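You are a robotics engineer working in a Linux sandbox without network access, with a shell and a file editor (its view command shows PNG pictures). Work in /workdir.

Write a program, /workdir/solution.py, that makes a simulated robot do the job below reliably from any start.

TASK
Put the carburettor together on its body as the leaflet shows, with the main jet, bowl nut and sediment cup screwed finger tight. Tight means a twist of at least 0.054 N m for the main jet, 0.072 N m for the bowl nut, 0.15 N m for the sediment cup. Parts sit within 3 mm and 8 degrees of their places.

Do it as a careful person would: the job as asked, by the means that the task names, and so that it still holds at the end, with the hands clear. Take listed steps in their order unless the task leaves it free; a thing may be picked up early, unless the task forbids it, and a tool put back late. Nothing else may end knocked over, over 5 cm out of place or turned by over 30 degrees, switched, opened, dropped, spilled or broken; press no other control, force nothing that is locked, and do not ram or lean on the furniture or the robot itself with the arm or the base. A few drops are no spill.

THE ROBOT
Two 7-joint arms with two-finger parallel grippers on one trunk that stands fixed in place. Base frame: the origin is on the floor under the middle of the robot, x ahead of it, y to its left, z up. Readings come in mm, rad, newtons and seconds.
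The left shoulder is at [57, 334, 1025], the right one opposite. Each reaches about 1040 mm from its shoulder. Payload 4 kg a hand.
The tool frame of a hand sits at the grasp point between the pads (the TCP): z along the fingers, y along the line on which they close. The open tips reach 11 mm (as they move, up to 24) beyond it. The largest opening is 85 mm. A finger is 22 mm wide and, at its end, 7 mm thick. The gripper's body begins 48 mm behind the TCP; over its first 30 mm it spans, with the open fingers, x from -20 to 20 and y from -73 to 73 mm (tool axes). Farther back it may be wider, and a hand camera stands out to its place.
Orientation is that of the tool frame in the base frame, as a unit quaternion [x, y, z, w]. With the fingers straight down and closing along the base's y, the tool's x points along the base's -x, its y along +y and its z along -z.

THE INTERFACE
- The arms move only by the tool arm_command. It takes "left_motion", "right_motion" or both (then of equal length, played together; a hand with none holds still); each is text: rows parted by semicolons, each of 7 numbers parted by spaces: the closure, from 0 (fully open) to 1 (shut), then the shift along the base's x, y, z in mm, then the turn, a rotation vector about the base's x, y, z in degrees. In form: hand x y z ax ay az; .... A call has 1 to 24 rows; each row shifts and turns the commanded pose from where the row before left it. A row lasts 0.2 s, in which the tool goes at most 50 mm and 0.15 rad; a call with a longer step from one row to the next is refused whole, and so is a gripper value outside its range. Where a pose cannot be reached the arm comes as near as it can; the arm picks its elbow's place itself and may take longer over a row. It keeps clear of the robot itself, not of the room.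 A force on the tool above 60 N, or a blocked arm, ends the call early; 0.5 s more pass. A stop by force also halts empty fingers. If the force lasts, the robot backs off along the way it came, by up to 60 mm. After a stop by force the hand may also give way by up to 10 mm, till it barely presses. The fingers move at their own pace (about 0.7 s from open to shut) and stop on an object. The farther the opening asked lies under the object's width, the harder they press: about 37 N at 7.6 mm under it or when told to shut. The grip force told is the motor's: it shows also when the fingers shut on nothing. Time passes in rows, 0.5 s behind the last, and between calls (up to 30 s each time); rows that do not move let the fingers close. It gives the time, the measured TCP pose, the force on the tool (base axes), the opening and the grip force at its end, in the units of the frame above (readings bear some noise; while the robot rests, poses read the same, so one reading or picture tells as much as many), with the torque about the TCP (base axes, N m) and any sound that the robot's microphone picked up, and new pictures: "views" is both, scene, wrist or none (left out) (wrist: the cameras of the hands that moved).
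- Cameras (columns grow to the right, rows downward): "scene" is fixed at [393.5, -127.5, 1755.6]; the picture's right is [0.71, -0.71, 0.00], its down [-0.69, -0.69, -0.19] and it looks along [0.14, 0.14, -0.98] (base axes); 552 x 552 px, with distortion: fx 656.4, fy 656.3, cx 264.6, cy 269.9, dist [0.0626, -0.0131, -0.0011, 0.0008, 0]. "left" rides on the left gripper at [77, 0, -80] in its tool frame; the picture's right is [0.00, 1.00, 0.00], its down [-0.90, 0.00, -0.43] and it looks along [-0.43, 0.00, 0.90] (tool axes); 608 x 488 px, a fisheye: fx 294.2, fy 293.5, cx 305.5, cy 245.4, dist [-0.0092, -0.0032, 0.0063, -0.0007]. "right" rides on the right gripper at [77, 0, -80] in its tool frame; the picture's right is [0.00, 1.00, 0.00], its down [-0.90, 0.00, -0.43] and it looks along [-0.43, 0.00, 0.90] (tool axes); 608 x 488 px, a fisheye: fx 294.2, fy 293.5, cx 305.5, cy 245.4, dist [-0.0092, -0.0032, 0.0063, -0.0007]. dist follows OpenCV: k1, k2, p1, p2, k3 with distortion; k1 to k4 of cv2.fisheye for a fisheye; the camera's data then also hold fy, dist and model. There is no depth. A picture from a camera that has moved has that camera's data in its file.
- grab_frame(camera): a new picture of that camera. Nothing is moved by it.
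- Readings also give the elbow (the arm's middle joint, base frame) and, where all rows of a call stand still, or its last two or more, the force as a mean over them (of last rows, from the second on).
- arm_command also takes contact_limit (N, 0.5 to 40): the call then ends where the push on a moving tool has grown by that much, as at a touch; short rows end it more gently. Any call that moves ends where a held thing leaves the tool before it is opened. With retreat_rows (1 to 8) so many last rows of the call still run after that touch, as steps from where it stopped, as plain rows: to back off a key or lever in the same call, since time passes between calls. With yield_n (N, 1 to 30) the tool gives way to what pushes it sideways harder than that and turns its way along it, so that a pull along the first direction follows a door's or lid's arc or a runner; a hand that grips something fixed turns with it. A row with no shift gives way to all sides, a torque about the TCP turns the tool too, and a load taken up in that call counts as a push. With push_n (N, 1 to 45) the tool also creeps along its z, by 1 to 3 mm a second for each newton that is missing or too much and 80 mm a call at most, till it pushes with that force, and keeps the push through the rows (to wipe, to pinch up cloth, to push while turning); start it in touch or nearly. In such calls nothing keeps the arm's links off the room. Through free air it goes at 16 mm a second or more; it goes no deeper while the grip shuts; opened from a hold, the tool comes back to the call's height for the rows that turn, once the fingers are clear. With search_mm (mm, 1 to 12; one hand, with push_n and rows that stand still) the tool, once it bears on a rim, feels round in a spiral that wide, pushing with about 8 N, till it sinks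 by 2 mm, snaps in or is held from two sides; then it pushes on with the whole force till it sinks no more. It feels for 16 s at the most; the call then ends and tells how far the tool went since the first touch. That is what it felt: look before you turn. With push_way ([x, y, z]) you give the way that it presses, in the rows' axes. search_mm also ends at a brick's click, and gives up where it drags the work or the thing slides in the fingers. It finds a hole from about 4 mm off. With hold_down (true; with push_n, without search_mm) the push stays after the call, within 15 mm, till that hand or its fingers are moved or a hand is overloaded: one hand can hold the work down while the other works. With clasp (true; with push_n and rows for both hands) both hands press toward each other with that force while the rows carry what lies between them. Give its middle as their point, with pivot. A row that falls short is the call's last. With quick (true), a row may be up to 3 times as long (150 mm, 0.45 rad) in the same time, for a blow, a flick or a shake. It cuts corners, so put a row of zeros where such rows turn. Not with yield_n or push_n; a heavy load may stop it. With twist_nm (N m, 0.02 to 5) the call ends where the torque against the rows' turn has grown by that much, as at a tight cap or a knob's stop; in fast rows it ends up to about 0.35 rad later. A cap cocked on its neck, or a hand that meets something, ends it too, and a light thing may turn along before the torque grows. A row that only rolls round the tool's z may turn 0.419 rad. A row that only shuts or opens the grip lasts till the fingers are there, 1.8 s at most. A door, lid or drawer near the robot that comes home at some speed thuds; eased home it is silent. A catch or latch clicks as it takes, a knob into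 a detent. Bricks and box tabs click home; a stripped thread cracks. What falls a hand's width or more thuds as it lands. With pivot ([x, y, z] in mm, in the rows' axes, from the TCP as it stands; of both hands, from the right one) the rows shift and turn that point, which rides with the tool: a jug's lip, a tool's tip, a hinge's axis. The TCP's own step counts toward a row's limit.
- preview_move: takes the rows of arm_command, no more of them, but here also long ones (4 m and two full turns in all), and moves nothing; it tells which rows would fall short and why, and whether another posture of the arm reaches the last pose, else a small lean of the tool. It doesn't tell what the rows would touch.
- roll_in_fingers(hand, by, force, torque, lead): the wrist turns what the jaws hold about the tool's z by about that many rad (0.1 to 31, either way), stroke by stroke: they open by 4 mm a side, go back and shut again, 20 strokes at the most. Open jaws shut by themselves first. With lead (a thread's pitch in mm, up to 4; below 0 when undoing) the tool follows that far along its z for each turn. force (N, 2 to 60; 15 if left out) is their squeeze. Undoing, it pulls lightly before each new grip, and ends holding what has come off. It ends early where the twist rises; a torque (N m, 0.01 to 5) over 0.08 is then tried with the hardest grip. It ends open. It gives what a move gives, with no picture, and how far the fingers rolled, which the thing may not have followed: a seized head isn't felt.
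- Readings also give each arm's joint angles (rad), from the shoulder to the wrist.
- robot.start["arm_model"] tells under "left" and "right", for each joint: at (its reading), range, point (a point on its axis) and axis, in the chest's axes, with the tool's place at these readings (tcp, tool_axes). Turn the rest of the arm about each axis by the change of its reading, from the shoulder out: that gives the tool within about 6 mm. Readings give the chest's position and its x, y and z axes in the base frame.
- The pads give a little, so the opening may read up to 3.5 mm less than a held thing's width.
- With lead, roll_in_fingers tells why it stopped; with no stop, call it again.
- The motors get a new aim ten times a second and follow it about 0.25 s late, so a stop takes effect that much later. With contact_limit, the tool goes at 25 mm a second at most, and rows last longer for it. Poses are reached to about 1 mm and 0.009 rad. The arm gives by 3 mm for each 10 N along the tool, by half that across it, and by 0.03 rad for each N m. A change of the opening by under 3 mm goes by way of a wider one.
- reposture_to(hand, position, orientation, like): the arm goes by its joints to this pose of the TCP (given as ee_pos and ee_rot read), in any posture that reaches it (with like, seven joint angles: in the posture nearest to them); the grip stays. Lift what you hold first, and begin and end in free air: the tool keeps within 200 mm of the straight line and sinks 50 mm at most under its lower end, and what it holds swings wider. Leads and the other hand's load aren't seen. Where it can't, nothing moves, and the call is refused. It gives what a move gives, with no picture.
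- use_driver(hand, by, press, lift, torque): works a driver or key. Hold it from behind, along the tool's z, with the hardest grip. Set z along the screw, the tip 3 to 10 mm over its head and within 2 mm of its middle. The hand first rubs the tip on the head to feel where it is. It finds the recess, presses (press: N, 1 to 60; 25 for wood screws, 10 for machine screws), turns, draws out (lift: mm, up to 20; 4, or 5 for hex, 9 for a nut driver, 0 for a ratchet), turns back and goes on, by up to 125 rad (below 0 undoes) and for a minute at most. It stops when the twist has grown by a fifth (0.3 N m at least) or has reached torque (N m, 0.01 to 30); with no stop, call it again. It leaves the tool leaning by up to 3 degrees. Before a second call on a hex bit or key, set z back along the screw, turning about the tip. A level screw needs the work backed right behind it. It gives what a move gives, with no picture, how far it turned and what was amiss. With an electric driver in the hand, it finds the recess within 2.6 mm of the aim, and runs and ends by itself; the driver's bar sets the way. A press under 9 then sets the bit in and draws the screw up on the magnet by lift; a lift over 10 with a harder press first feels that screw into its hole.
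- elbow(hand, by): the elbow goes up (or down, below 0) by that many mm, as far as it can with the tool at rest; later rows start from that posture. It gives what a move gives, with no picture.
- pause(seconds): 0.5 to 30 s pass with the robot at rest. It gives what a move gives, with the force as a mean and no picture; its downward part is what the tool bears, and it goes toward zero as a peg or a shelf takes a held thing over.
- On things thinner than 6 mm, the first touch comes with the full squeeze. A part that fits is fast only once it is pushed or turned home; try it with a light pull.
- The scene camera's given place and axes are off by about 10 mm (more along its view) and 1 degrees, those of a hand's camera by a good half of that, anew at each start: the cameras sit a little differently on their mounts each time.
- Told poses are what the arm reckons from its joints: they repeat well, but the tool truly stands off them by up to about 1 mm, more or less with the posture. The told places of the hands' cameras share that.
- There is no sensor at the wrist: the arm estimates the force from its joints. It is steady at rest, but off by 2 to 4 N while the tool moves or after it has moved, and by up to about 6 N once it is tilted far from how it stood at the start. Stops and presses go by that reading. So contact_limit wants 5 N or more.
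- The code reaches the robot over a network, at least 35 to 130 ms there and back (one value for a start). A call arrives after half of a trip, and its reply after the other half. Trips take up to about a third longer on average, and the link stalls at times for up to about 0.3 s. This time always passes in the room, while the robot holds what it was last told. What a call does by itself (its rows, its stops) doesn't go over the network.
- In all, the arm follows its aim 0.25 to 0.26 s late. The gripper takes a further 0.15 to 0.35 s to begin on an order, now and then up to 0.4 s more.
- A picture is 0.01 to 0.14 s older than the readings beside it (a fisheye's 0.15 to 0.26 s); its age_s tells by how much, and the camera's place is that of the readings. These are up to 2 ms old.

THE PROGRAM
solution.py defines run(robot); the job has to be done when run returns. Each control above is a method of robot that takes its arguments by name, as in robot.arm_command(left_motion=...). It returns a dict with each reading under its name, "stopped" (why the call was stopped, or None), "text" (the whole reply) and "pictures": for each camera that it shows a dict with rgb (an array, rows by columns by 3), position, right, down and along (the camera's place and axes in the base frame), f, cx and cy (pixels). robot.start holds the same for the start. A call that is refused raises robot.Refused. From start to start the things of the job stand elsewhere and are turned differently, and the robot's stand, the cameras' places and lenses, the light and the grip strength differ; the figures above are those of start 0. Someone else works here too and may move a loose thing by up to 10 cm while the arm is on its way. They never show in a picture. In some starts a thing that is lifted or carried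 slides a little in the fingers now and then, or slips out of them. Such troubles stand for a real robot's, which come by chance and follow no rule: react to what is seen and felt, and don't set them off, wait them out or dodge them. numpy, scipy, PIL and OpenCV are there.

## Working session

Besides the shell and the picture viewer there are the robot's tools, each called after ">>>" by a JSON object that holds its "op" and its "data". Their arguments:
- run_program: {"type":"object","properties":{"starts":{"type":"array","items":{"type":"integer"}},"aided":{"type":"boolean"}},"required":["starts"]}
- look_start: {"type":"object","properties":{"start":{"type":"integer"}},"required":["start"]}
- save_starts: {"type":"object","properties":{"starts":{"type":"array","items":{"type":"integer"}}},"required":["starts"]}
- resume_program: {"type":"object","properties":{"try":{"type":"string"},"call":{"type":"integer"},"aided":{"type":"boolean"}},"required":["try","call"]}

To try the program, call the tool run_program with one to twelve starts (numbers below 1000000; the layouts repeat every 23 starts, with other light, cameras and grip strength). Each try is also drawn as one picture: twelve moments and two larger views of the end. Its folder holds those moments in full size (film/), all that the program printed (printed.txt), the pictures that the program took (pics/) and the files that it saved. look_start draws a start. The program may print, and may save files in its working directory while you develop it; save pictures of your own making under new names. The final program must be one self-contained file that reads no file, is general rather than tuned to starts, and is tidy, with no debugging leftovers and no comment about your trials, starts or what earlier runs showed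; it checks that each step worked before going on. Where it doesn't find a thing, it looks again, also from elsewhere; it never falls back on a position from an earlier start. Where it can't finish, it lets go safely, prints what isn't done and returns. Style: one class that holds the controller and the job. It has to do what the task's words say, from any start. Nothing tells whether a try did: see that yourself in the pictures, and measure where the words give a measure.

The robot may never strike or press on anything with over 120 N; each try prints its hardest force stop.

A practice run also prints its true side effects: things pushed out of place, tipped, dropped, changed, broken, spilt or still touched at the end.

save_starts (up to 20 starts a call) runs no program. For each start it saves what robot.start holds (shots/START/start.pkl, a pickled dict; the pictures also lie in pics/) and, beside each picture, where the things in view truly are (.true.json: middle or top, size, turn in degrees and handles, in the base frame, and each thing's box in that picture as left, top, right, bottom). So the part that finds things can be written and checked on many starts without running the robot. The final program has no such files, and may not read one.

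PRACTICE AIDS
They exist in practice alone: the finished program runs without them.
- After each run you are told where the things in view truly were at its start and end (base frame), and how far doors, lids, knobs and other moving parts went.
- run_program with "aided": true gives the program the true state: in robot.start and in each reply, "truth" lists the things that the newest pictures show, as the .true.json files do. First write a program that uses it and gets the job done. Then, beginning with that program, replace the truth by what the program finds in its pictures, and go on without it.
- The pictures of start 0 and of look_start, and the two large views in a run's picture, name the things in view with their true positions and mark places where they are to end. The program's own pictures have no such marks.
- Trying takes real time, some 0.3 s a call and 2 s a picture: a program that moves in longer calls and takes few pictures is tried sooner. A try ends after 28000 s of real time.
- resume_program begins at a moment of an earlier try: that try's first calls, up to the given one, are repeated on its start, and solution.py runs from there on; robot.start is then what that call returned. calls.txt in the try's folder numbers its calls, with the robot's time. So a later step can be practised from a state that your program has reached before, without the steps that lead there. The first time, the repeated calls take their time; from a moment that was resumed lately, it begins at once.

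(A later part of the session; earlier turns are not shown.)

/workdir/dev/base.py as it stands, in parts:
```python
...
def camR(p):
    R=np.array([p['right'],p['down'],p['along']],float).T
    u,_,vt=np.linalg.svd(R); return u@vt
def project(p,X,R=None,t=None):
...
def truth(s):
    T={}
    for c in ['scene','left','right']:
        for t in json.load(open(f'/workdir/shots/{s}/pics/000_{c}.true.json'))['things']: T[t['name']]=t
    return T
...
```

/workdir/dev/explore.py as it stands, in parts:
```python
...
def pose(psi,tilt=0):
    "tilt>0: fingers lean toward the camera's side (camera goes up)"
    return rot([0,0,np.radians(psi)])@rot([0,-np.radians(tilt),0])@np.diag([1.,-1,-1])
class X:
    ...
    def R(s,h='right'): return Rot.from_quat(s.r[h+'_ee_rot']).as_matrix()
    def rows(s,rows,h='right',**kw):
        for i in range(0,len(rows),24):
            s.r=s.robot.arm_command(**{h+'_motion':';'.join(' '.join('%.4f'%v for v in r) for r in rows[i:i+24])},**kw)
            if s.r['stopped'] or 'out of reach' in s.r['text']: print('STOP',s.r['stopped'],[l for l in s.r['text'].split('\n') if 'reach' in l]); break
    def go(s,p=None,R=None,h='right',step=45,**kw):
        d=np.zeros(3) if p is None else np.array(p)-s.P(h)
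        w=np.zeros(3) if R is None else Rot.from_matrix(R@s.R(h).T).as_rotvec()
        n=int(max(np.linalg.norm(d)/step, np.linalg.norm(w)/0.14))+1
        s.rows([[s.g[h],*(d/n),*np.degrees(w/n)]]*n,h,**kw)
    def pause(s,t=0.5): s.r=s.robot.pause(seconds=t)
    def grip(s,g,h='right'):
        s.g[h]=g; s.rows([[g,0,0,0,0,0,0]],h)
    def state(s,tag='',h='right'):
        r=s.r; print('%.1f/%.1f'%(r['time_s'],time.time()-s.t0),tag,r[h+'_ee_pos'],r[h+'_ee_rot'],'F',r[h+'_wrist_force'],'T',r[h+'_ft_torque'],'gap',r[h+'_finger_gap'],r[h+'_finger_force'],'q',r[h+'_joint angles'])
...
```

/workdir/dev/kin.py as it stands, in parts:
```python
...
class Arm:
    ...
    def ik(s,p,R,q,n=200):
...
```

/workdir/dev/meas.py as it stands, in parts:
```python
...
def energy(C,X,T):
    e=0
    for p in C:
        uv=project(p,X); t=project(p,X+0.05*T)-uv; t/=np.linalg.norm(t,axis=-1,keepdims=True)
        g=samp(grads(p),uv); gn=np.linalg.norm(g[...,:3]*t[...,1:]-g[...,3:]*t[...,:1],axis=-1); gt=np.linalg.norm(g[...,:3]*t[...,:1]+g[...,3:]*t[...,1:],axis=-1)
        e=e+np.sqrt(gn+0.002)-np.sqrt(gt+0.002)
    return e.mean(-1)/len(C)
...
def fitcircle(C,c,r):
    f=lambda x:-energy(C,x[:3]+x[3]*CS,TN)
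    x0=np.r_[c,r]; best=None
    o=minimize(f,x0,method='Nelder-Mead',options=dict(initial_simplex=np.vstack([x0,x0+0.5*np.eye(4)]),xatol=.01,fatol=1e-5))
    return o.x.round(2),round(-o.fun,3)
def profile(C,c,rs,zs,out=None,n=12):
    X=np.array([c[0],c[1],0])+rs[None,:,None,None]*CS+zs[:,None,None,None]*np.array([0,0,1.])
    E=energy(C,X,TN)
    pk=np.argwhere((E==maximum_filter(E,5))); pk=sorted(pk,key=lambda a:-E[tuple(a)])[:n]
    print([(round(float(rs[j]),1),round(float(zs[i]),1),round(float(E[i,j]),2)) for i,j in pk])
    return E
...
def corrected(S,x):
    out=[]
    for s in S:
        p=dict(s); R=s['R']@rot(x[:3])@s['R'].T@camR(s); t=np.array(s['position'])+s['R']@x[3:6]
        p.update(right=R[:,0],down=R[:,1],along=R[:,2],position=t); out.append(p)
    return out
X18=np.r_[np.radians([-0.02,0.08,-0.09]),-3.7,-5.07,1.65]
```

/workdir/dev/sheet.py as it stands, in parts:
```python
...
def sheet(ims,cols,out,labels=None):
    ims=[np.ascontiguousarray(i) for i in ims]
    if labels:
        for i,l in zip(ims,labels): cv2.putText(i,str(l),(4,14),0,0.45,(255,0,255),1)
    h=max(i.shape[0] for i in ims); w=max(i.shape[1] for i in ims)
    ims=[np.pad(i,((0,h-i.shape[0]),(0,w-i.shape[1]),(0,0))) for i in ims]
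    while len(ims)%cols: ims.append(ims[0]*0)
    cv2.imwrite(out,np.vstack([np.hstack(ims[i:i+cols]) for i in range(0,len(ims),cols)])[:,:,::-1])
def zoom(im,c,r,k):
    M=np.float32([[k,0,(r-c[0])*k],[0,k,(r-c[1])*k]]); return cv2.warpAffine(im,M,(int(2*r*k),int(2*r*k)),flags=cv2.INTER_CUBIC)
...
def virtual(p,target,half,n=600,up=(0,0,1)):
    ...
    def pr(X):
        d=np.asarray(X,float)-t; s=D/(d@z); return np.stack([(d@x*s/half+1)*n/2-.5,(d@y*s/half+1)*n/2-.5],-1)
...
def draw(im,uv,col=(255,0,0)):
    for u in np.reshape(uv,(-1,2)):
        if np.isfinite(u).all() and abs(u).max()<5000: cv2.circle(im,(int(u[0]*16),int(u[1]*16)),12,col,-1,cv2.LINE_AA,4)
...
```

View /workdir/v/a.png

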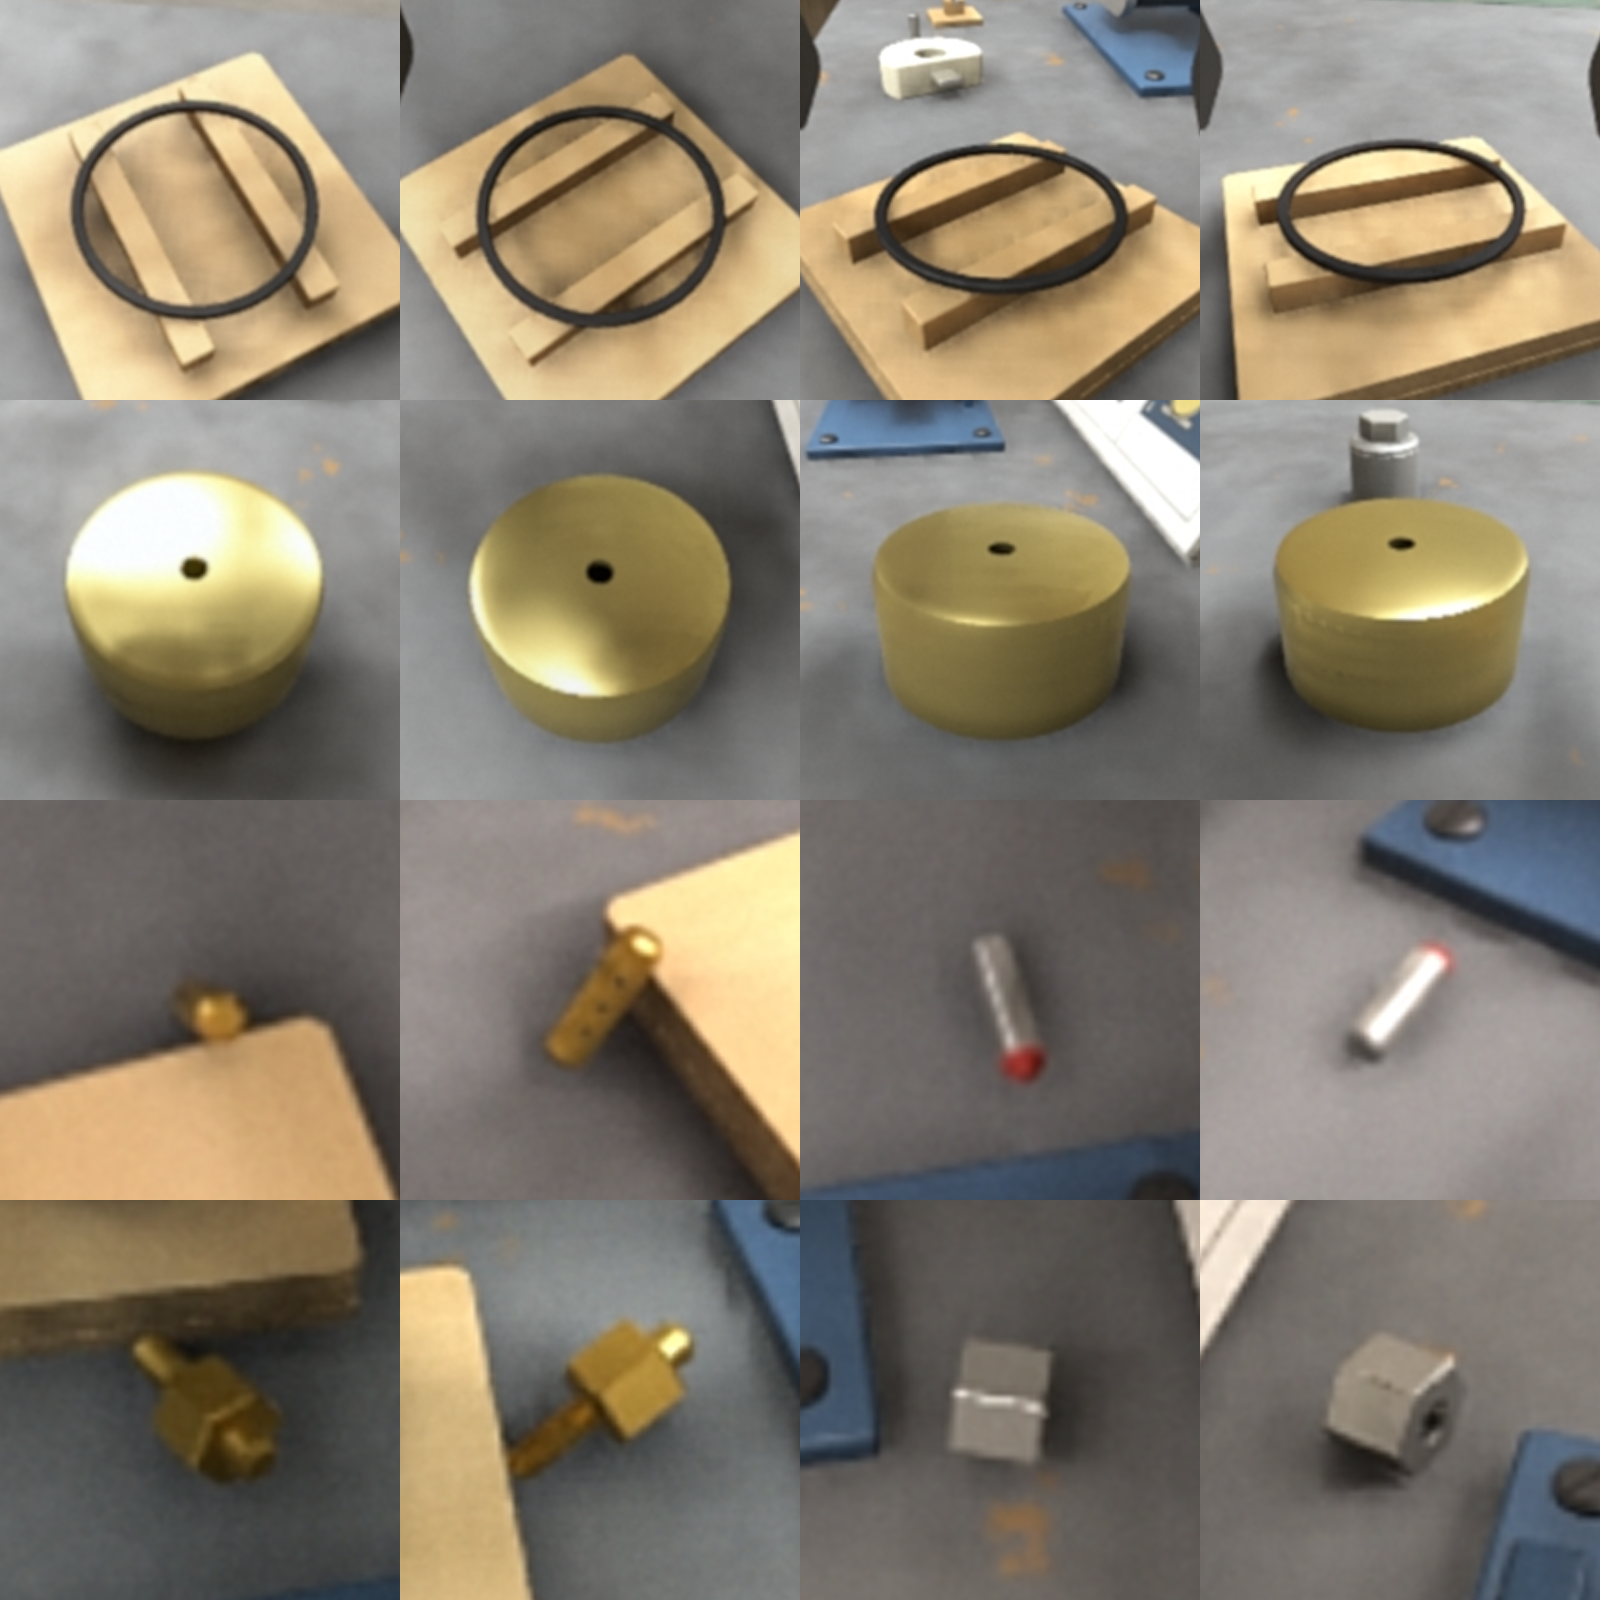

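```bash
cd /workdir/dev; sed -i 's/L=np.log(cv2.GaussianBlur(p\[.rgb.\].astype(np.float32),(0,0),s)+20)/L=cv2.GaussianBlur(p["rgb"].astype(np.float32),(0,0),s)\/130/' meas.py; python3 -c "
from meas import *
C=corrected(pickle.load(open('../runs/005_start18/shots.pkl','rb')),X18); T=truth(18)
ims=[]
for n,r,z in (('emulsion tube',2.7,759),('float needle',2.7,759),('main jet',2.2,767),('bowl nut',2.7,751),('fuel strainer',6,762),('sediment cup',13,762),('float',8,756),('cup seal',13.5,761.5),('fibre washer',8,761.5),('bowl seal',29.5,759),('float bowl',3,770)):
    L=[p for p in C if p['tag']==n]; c=np.array([*T[n]['centre'][:2],z])
    g=np.arange(-2,2.1,0.5); X=np.stack(np.meshgrid(g,g,np.arange(-3,3.1,.5),indexing='ij'),-1)+c
    E=energy(L,X[...,None,:]+r*CS[::2],TN[::2]); b=X[np.unravel_index(E.argmax(),E.shape)]
    o=fitcircle(L,b,r); print(n,T[n]['centre'],T[n]['yaw'],o)
    profile(L,o[0],np.arange(1,max(T[n]['size'][:2])/2+2,.1),np.arange(737,T[n]['foot_top_z'][1]+2,.2),n=7)
    for p in (L[2],L[3]):
        h=max(T[n]['size'])*0.6+3; cc=np.array([*o[0][:2],T[n]['centre'][2]]); im,pr=virtual(p,cc,h,400)
        if n in ('emulsion tube','float needle','main jet','bowl nut','fuel strainer','sediment cup'):
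            v=np.cross(cc-p['position'],[0,0,1]); v/=np.linalg.norm(v)
            for zz in np.arange(740,776,2): draw(im,pr([[*o[0][:2],zz]]+np.arange(-14,15,2)[:,None]*v),(255,0,0) if zz%10==0 else (0,255,255))
            ims.append(im)
sheet(ims,4,'../v/a.png')
"
```

```text
emulsion tube [425.0, -86.0, 750.0] 176.0 (array([424.73, -87.04, 758.55,   3.02]), np.float64(0.206))
[(3.0, 758.6, 0.21), (1.9, 759.6, 0.19), (2.7, 740.2, 0.14), (2.1, 737.0, 0.06), (3.2, 755.2, 0.05), (3.3, 746.2, 0.04), (3.0, 748.6, 0.04)]
float needle [362.0, -418.0, 750.0] -148.0 (array([ 361.42, -418.92,  758.7 ,    2.81]), np.float64(0.186))
[(2.8, 758.8, 0.18), (2.0, 759.6, 0.17), (2.8, 740.6, 0.1), (1.6, 755.8, 0.05), (1.8, 737.4, 0.04), (2.7, 742.8, 0.03), (3.2, 743.0, 0.03)]
main jet [476.0, -74.0, 754.0] 4.0 (array([476.56, -75.26, 767.58,   1.28]), np.float64(0.163))
[(6.3, 753.8, 0.17), (1.3, 767.6, 0.16), (5.7, 754.8, 0.15), (2.5, 754.8, 0.09), (6.9, 746.0, 0.09), (1.9, 749.8, 0.08), (6.2, 745.0, 0.08)]
bowl nut [336.0, -263.0, 745.0] -138.0 (array([ 335.76, -264.46,  750.23,    2.7 ]), np.float64(0.492))
[(2.7, 750.2, 0.49), (7.2, 750.0, 0.22), (4.8, 748.8, 0.12), (5.1, 748.4, 0.11), (5.8, 745.2, 0.09), (8.3, 740.6, 0.09), (4.6, 743.8, 0.08)]
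fuel strainer [364.0, -168.0, 751.0] 28.0 (array([ 364.21, -169.01,  761.26,    5.72]), np.float64(0.257))
[(5.7, 761.2, 0.26), (6.4, 740.4, 0.12), (5.6, 741.8, 0.09), (5.9, 752.2, 0.09), (2.4, 746.6, 0.09), (2.4, 743.6, 0.08), (1.9, 744.0, 0.08)]
sediment cup [556.0, -745.0, 756.0] 43.0 (array([ 556.1 , -745.3 ,  763.14,   12.99]), np.float64(0.204))
[(7.7, 772.4, 0.23), (13.0, 763.2, 0.2), (11.9, 765.2, 0.13), (13.0, 760.8, 0.13), (11.1, 761.6, 0.11), (8.1, 764.4, 0.09), (8.2, 762.8, 0.09)]
float [371.0, -473.0, 748.0] 20.0 (array([ 369.86, -473.33,  755.04,    7.72]), np.float64(0.555))
[(7.7, 755.0, 0.56), (22.7, 755.0, 0.35), (23.5, 749.6, 0.14), (6.5, 742.8, 0.13), (4.4, 747.8, 0.13), (6.3, 746.4, 0.13), (5.2, 747.4, 0.12)]
cup seal [496.0, -262.0, 761.0] -86.0 (array([ 496.  , -263.52,  761.42,   13.53]), np.float64(0.32))
[(13.5, 761.4, 0.32), (9.5, 760.4, 0.29), (12.9, 758.0, 0.2), (11.7, 758.6, 0.19), (4.0, 759.2, 0.12), (3.7, 763.6, 0.1), (5.3, 762.8, 0.09)]
fibre washer [490.0, -183.0, 761.0] -86.0 (array([ 489.77, -183.77,  761.21,    7.68]), np.float64(0.293))
[(7.7, 761.2, 0.29), (3.3, 761.4, 0.21), (2.5, 760.2, 0.19), (9.3, 751.8, 0.07), (7.7, 750.8, 0.07), (9.5, 755.0, 0.07), (9.9, 749.8, 0.07)]
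bowl seal [386.0, -603.0, 759.0] -59.0 (array([ 386.25, -604.26,  759.26,   29.55]), np.float64(0.474))
[(29.6, 759.2, 0.47), (26.5, 758.4, 0.42), (28.9, 756.4, 0.31), (27.4, 760.8, 0.3), (29.7, 747.2, 0.12), (27.4, 749.8, 0.12), (23.1, 760.2, 0.11)]
float bowl [530.0, -653.0, 755.0] -161.0 (array([ 530.07, -654.26,  769.49,    2.82]), np.float64(0.526))
[(2.8, 769.4, 0.52), (28.2, 768.4, 0.32), (29.2, 739.4, 0.09), (29.7, 745.2, 0.07), (29.5, 755.2, 0.06), (26.2, 762.4, 0.06), (26.5, 762.8, 0.06)]
```

View /workdir/v/a.png

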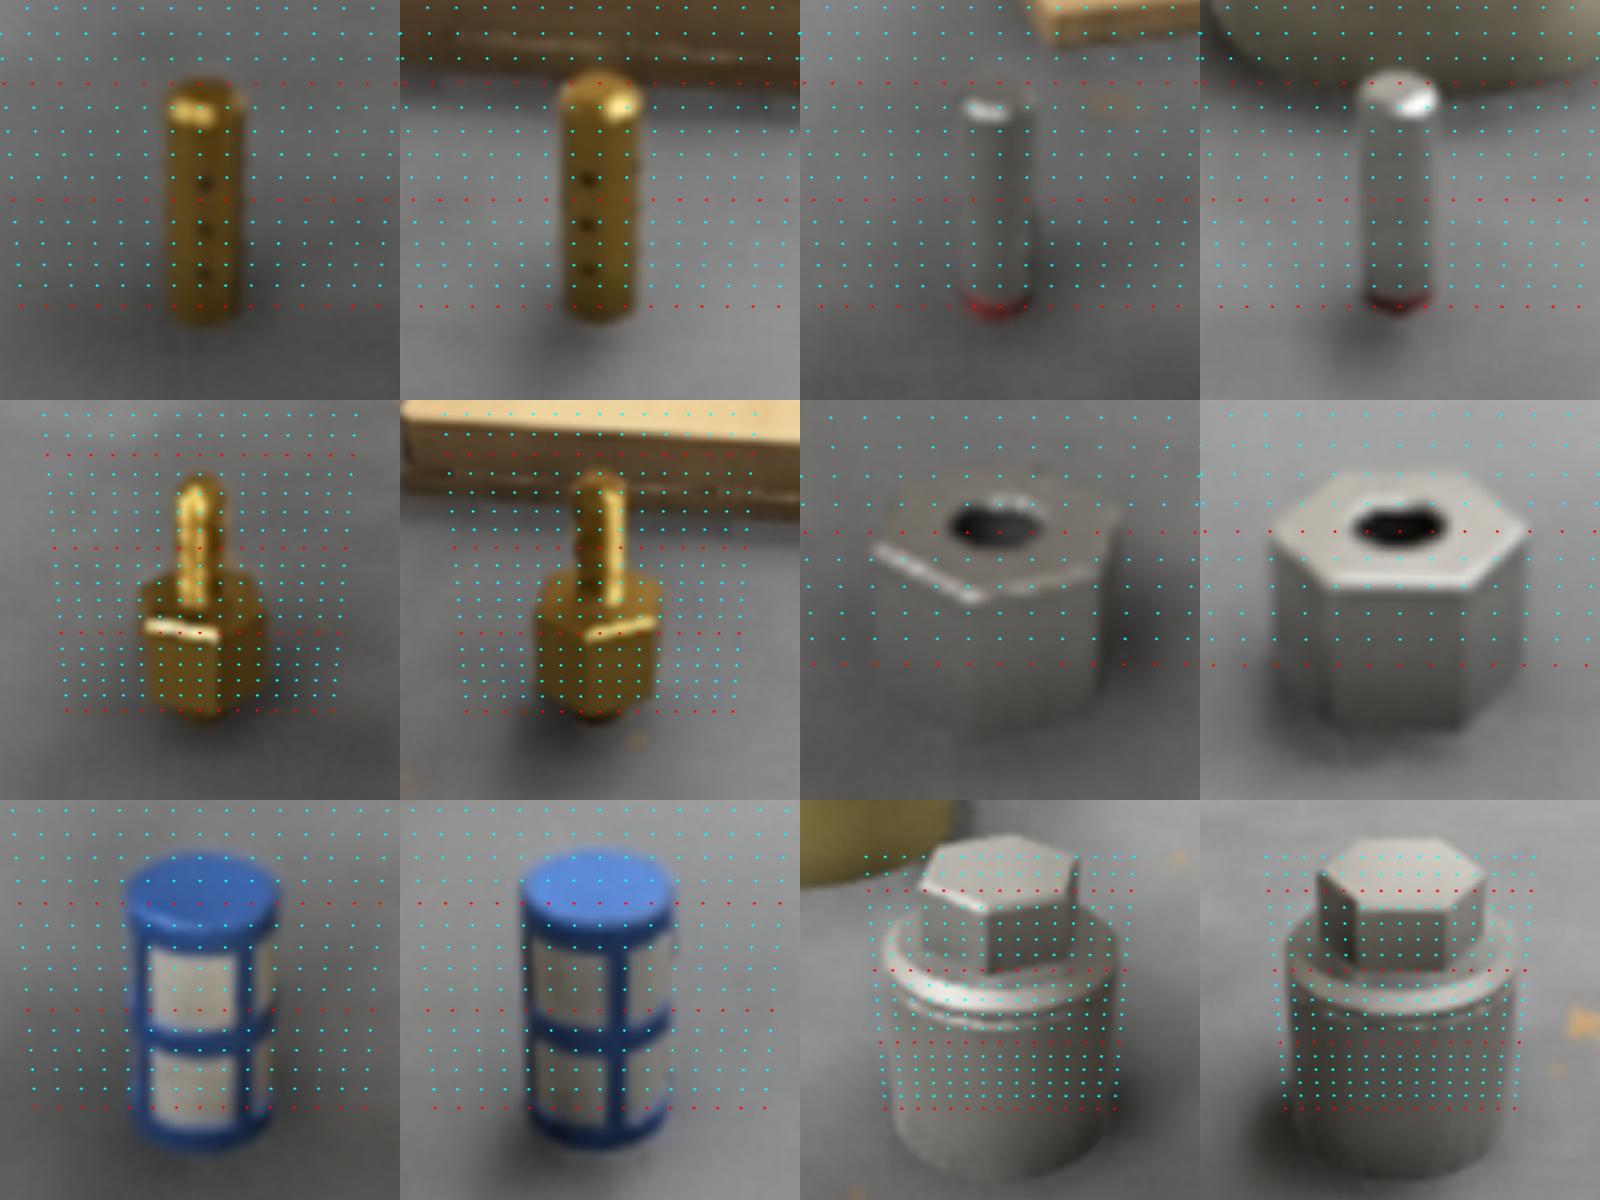

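```bash
cd /workdir/dev; python3 -c "
from meas import *
C=corrected(pickle.load(open('../runs/004_start18/shots.pkl','rb')),X18)
ims=[]
for i,tip in ((0,11),(2,21.5),(4,24),(7,24)):
    p=C[i]; g=p['gap']/2; c=(305,335); r=150 if i<3 else 75; k=450/r
    im=zoom(np.clip(p['rgb']*1.8,0,255).astype(np.uint8),c,r,k)
    t=np.linspace(0,1,12)[:,None]
    for s in (1,-1):
        for a,b in (((11,g,tip),(11,g,tip-37.5)),((-11,g,tip),(-11,g,tip-37.5)),((11,g,tip),(-11,g,tip)),((11,g,tip),(11,g+7,tip)),((11,g+7,tip),(11,g+7,tip-37.5))):
            X=(np.array(a)+t*(np.array(b)-a))*[1,s,1]
            draw(im,(project(p,p['P']+X@p['R'].T)-c+r)*k)
    ims.append(im[:700])
sheet(ims,2,'../v/a.png')
"
```

```text
(no output)
```

View /workdir/v/a.png

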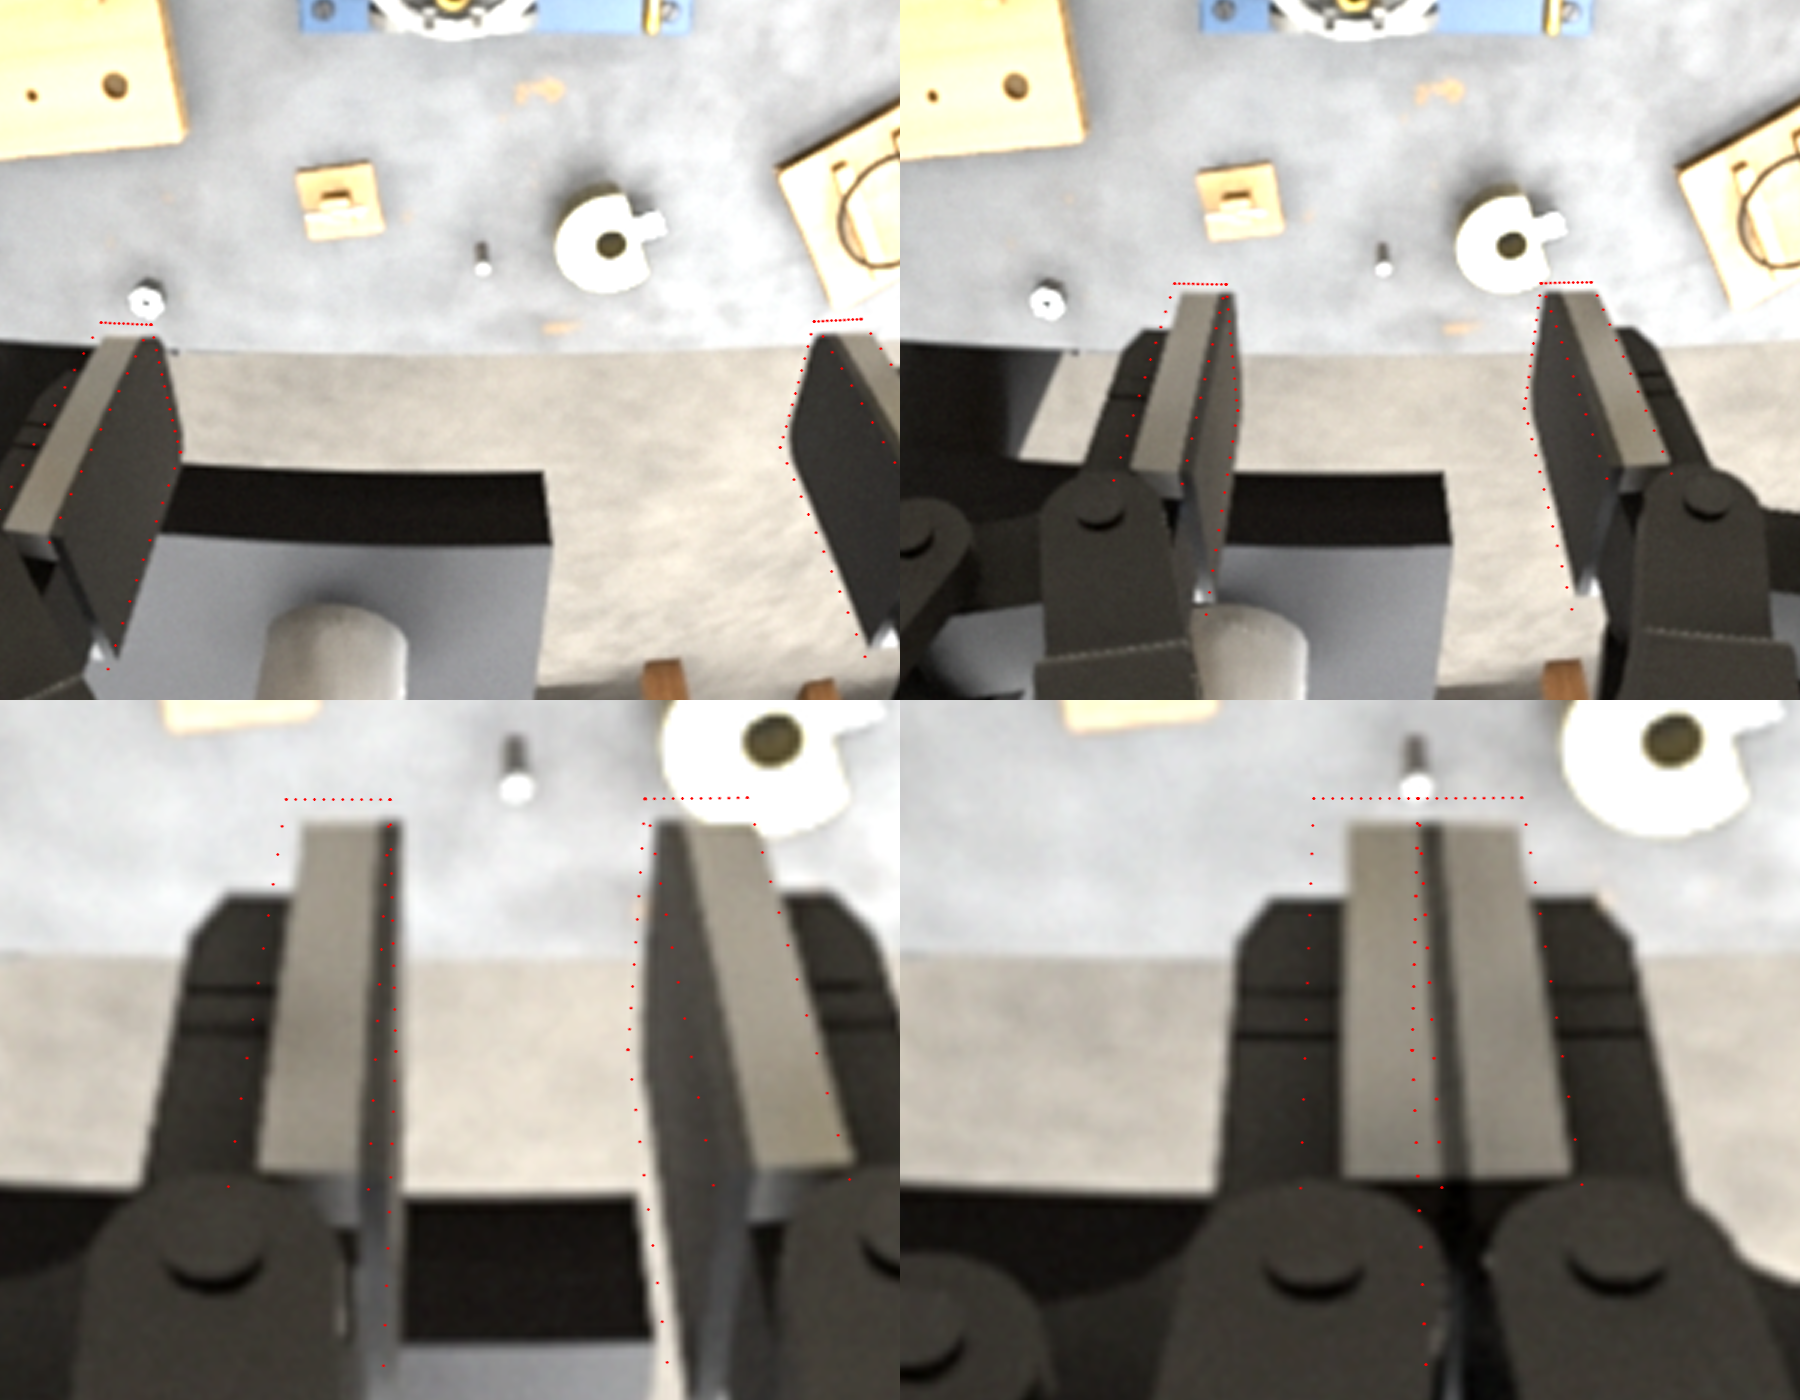

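```bash
cd /workdir/dev; python3 -c "
from meas import *
for f in ('004_start18','005_start18','005_start9','005_start15','005_start16'):
    S=pickle.load(open(f'../runs/{f}/shots.pkl','rb'))
    M=Rot.from_matrix([s['R'].T@camR(s) for s in S]).mean().as_matrix()
    A=np.vstack([np.hstack([camR(s)@M.T,np.eye(3)]) for s in S]); b=np.hstack([s['position']-s['P'] for s in S])
    x=np.linalg.lstsq(A,b,rcond=None)[0]; r=(A@x-b).reshape(-1,3); print(f,x.round(2),r.std(0).round(2),M[:,2].round(5),M[:,0].round(5))
"
cd /workdir; cat > solution.py <<'EOF'
import sys; sys.path.insert(0,'/workdir/dev')
from explore import *
from kin import Arm
def run(robot):
    sys.stdout=open('log.txt','w',buffering=1)
    x=X(robot); a=Arm(robot.start,'right')
    x.go([300,350,1150],h='left')
    def rep(p,R):
        az=np.arctan2(p[1]+330,p[0]-60)
        q,e=a.ik(np.array(p,float),R,[az,0.6,0,1.6,0,1,np.arctan2(R[1,0],R[0,0])-az])
        x.r=robot.reposture_to(hand='right',position=list(map(float,p)),orientation=Rot.from_matrix(R).as_quat().tolist(),like=q.tolist())
        print('want',p,q.round(3),e); x.state('rep')
    rep([450,-409,950],pose(0)); print(x.r['text'])
    x.pause(); x.state('p')
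    for d in ([.2,0,0],[-.2,0,0],[0,.2,0],[0,0,-.2]):
        for i in range(14): x.rows([[0,*d,0,0,0]]); x.state(str(d))
    for i in range(4):
        x.rows([[0,0,0,10,0,0,0],[0,0,0,-10,0,0,0]]); x.state('updown')
    for i in range(4):
        x.rows([[0,5,5,0,0,0,0],[0,-5,-5,0,0,0,0]]); x.state('side')
    rep([450,-100,900],pose(100))
    rep([400,-700,900],pose(-100))
    rep([600,-300,870],pose(-90))
    rep([400,-310,830],pose(0))
    for g in (1,0.8,0.5,0.25,0):
        x.grip(g); x.go([400,-310,770]); x.pause(); x.state('above')
        x.rows([[g,0,0,-1,0,0,0]]*24,contact_limit=5); x.state('touch'); x.pause(); x.state('touch'); print(x.r['text'] if g==1 else '')
        for i in range(3): x.rows([[g,0,0,0.7,0,0,0]]); x.state('up')
        x.go([400,-310,780])
EOF
```

```text
004_start18 [ 7.689e+01  3.000e-02 -7.980e+01 -1.600e-01 -5.100e-01 -6.500e-01] [0.12 0.14 0.19] [-4.3034e-01 -4.4000e-04  9.0267e-01] [-1.94e-03  1.00e+00 -4.40e-04]
005_start18 [ 7.696e+01  3.000e-02 -7.989e+01 -1.000e-01 -4.800e-01 -6.700e-01] [0.16 0.15 0.18] [-0.43043 -0.00109  0.90262] [-1.76e-03  1.00e+00  3.60e-04]
005_start9 [ 76.85   0.2  -79.9    0.22  -0.66  -0.93] [0.23 0.12 0.21] [-4.3029e-01 -6.4000e-04  9.0269e-01] [2.2e-04 1.0e+00 8.1e-04]
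005_start15 [ 7.700e+01 -3.000e-02 -7.931e+01  3.600e-01  7.000e-02 -8.000e-02] [0.1  0.12 0.16] [-4.3017e-01 -5.0000e-04  9.0275e-01] [-2.4e-04  1.0e+00  4.4e-04]
005_start16 [ 7.698e+01  2.000e-02 -7.950e+01  4.400e-01 -5.000e-02 -3.900e-01] [0.09 0.09 0.2 ] [-0.43004  0.00145  0.90281] [ 1.5e-03  1.0e+00 -9.0e-04]
```

>>> {"op": "run_program", "data": {"starts": [18]}}

```text
start 18: the program ran to its end; ended at 130 s after 116 calls; force stops 0; side effects: none; picture: runs/006_start18/film.png
truly, at the start (base frame, mm): emulsion tube middle [425.0, -86.0, 750.0], turned 176.0 degrees; float needle middle [362.0, -418.0, 750.0], turned -148.0 degrees; float middle [371.0, -473.0, 748.0], turned 20.0 degrees; hinge pin middle [386.0, -357.0, 755.0], turned -82.0 degrees; bowl seal middle [386.0, -603.0, 759.0], turned -59.0 degrees; float bowl middle [530.0, -653.0, 755.0], turned -161.0 degrees; fibre washer middle [490.0, -183.0, 761.0], turned -86.0 degrees; fuel strainer middle [364.0, -168.0, 751.0], turned 28.0 degrees; cup seal middle [496.0, -262.0, 761.0], turned -86.0 degrees; main jet middle [476.0, -74.0, 754.0], turned 4.0 degrees; bowl nut middle [336.0, -263.0, 745.0], turned -138.0 degrees; sediment cup middle [556.0, -745.0, 756.0], turned 43.0 degrees; seal board middle [386.0, -603.0, 749.0], turned -59.0 degrees; notched rest middle [385.0, -357.0, 747.0], turned -82.0 degrees; jet board middle [465.0, -205.0, 750.0], turned -86.0 degrees; carburettor leaflet middle [690.0, -409.0, 873.0], turned -90.0 degrees
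truly, at the end (base frame, mm): emulsion tube middle [425.0, -86.0, 750.0], turned 176.0 degrees; float needle middle [362.0, -418.0, 750.0], turned -148.0 degrees; float middle [371.0, -473.0, 748.0], turned 20.0 degrees; hinge pin middle [385.0, -357.0, 755.0], turned -82.0 degrees; bowl seal middle [386.0, -603.0, 759.0], turned -59.0 degrees; float bowl middle [530.0, -653.0, 755.0], turned -161.0 degrees; fibre washer middle [490.0, -183.0, 761.0], turned -86.0 degrees; fuel strainer middle [364.0, -168.0, 751.0], turned 28.0 degrees; cup seal middle [496.0, -262.0, 761.0], turned -86.0 degrees; main jet middle [476.0, -74.0, 754.0], turned 4.0 degrees; bowl nut middle [336.0, -263.0, 745.0], turned -138.0 degrees; sediment cup middle [556.0, -745.0, 756.0], turned 43.0 degrees; notched rest middle [385.0, -357.0, 747.0], turned -82.0 degrees; jet board middle [465.0, -205.0, 750.0], turned -86.0 degrees; seal board middle [386.0, -603.0, 749.0], turned -59.0 degrees; carburettor leaflet middle [690.0, -409.0, 873.0], turned -90.0 degrees
truly, parts that move: door lever turns from 0 (shut) to 40 (open) degrees: -0 at the start, -0 to -0 on the way, -0 at the end
```

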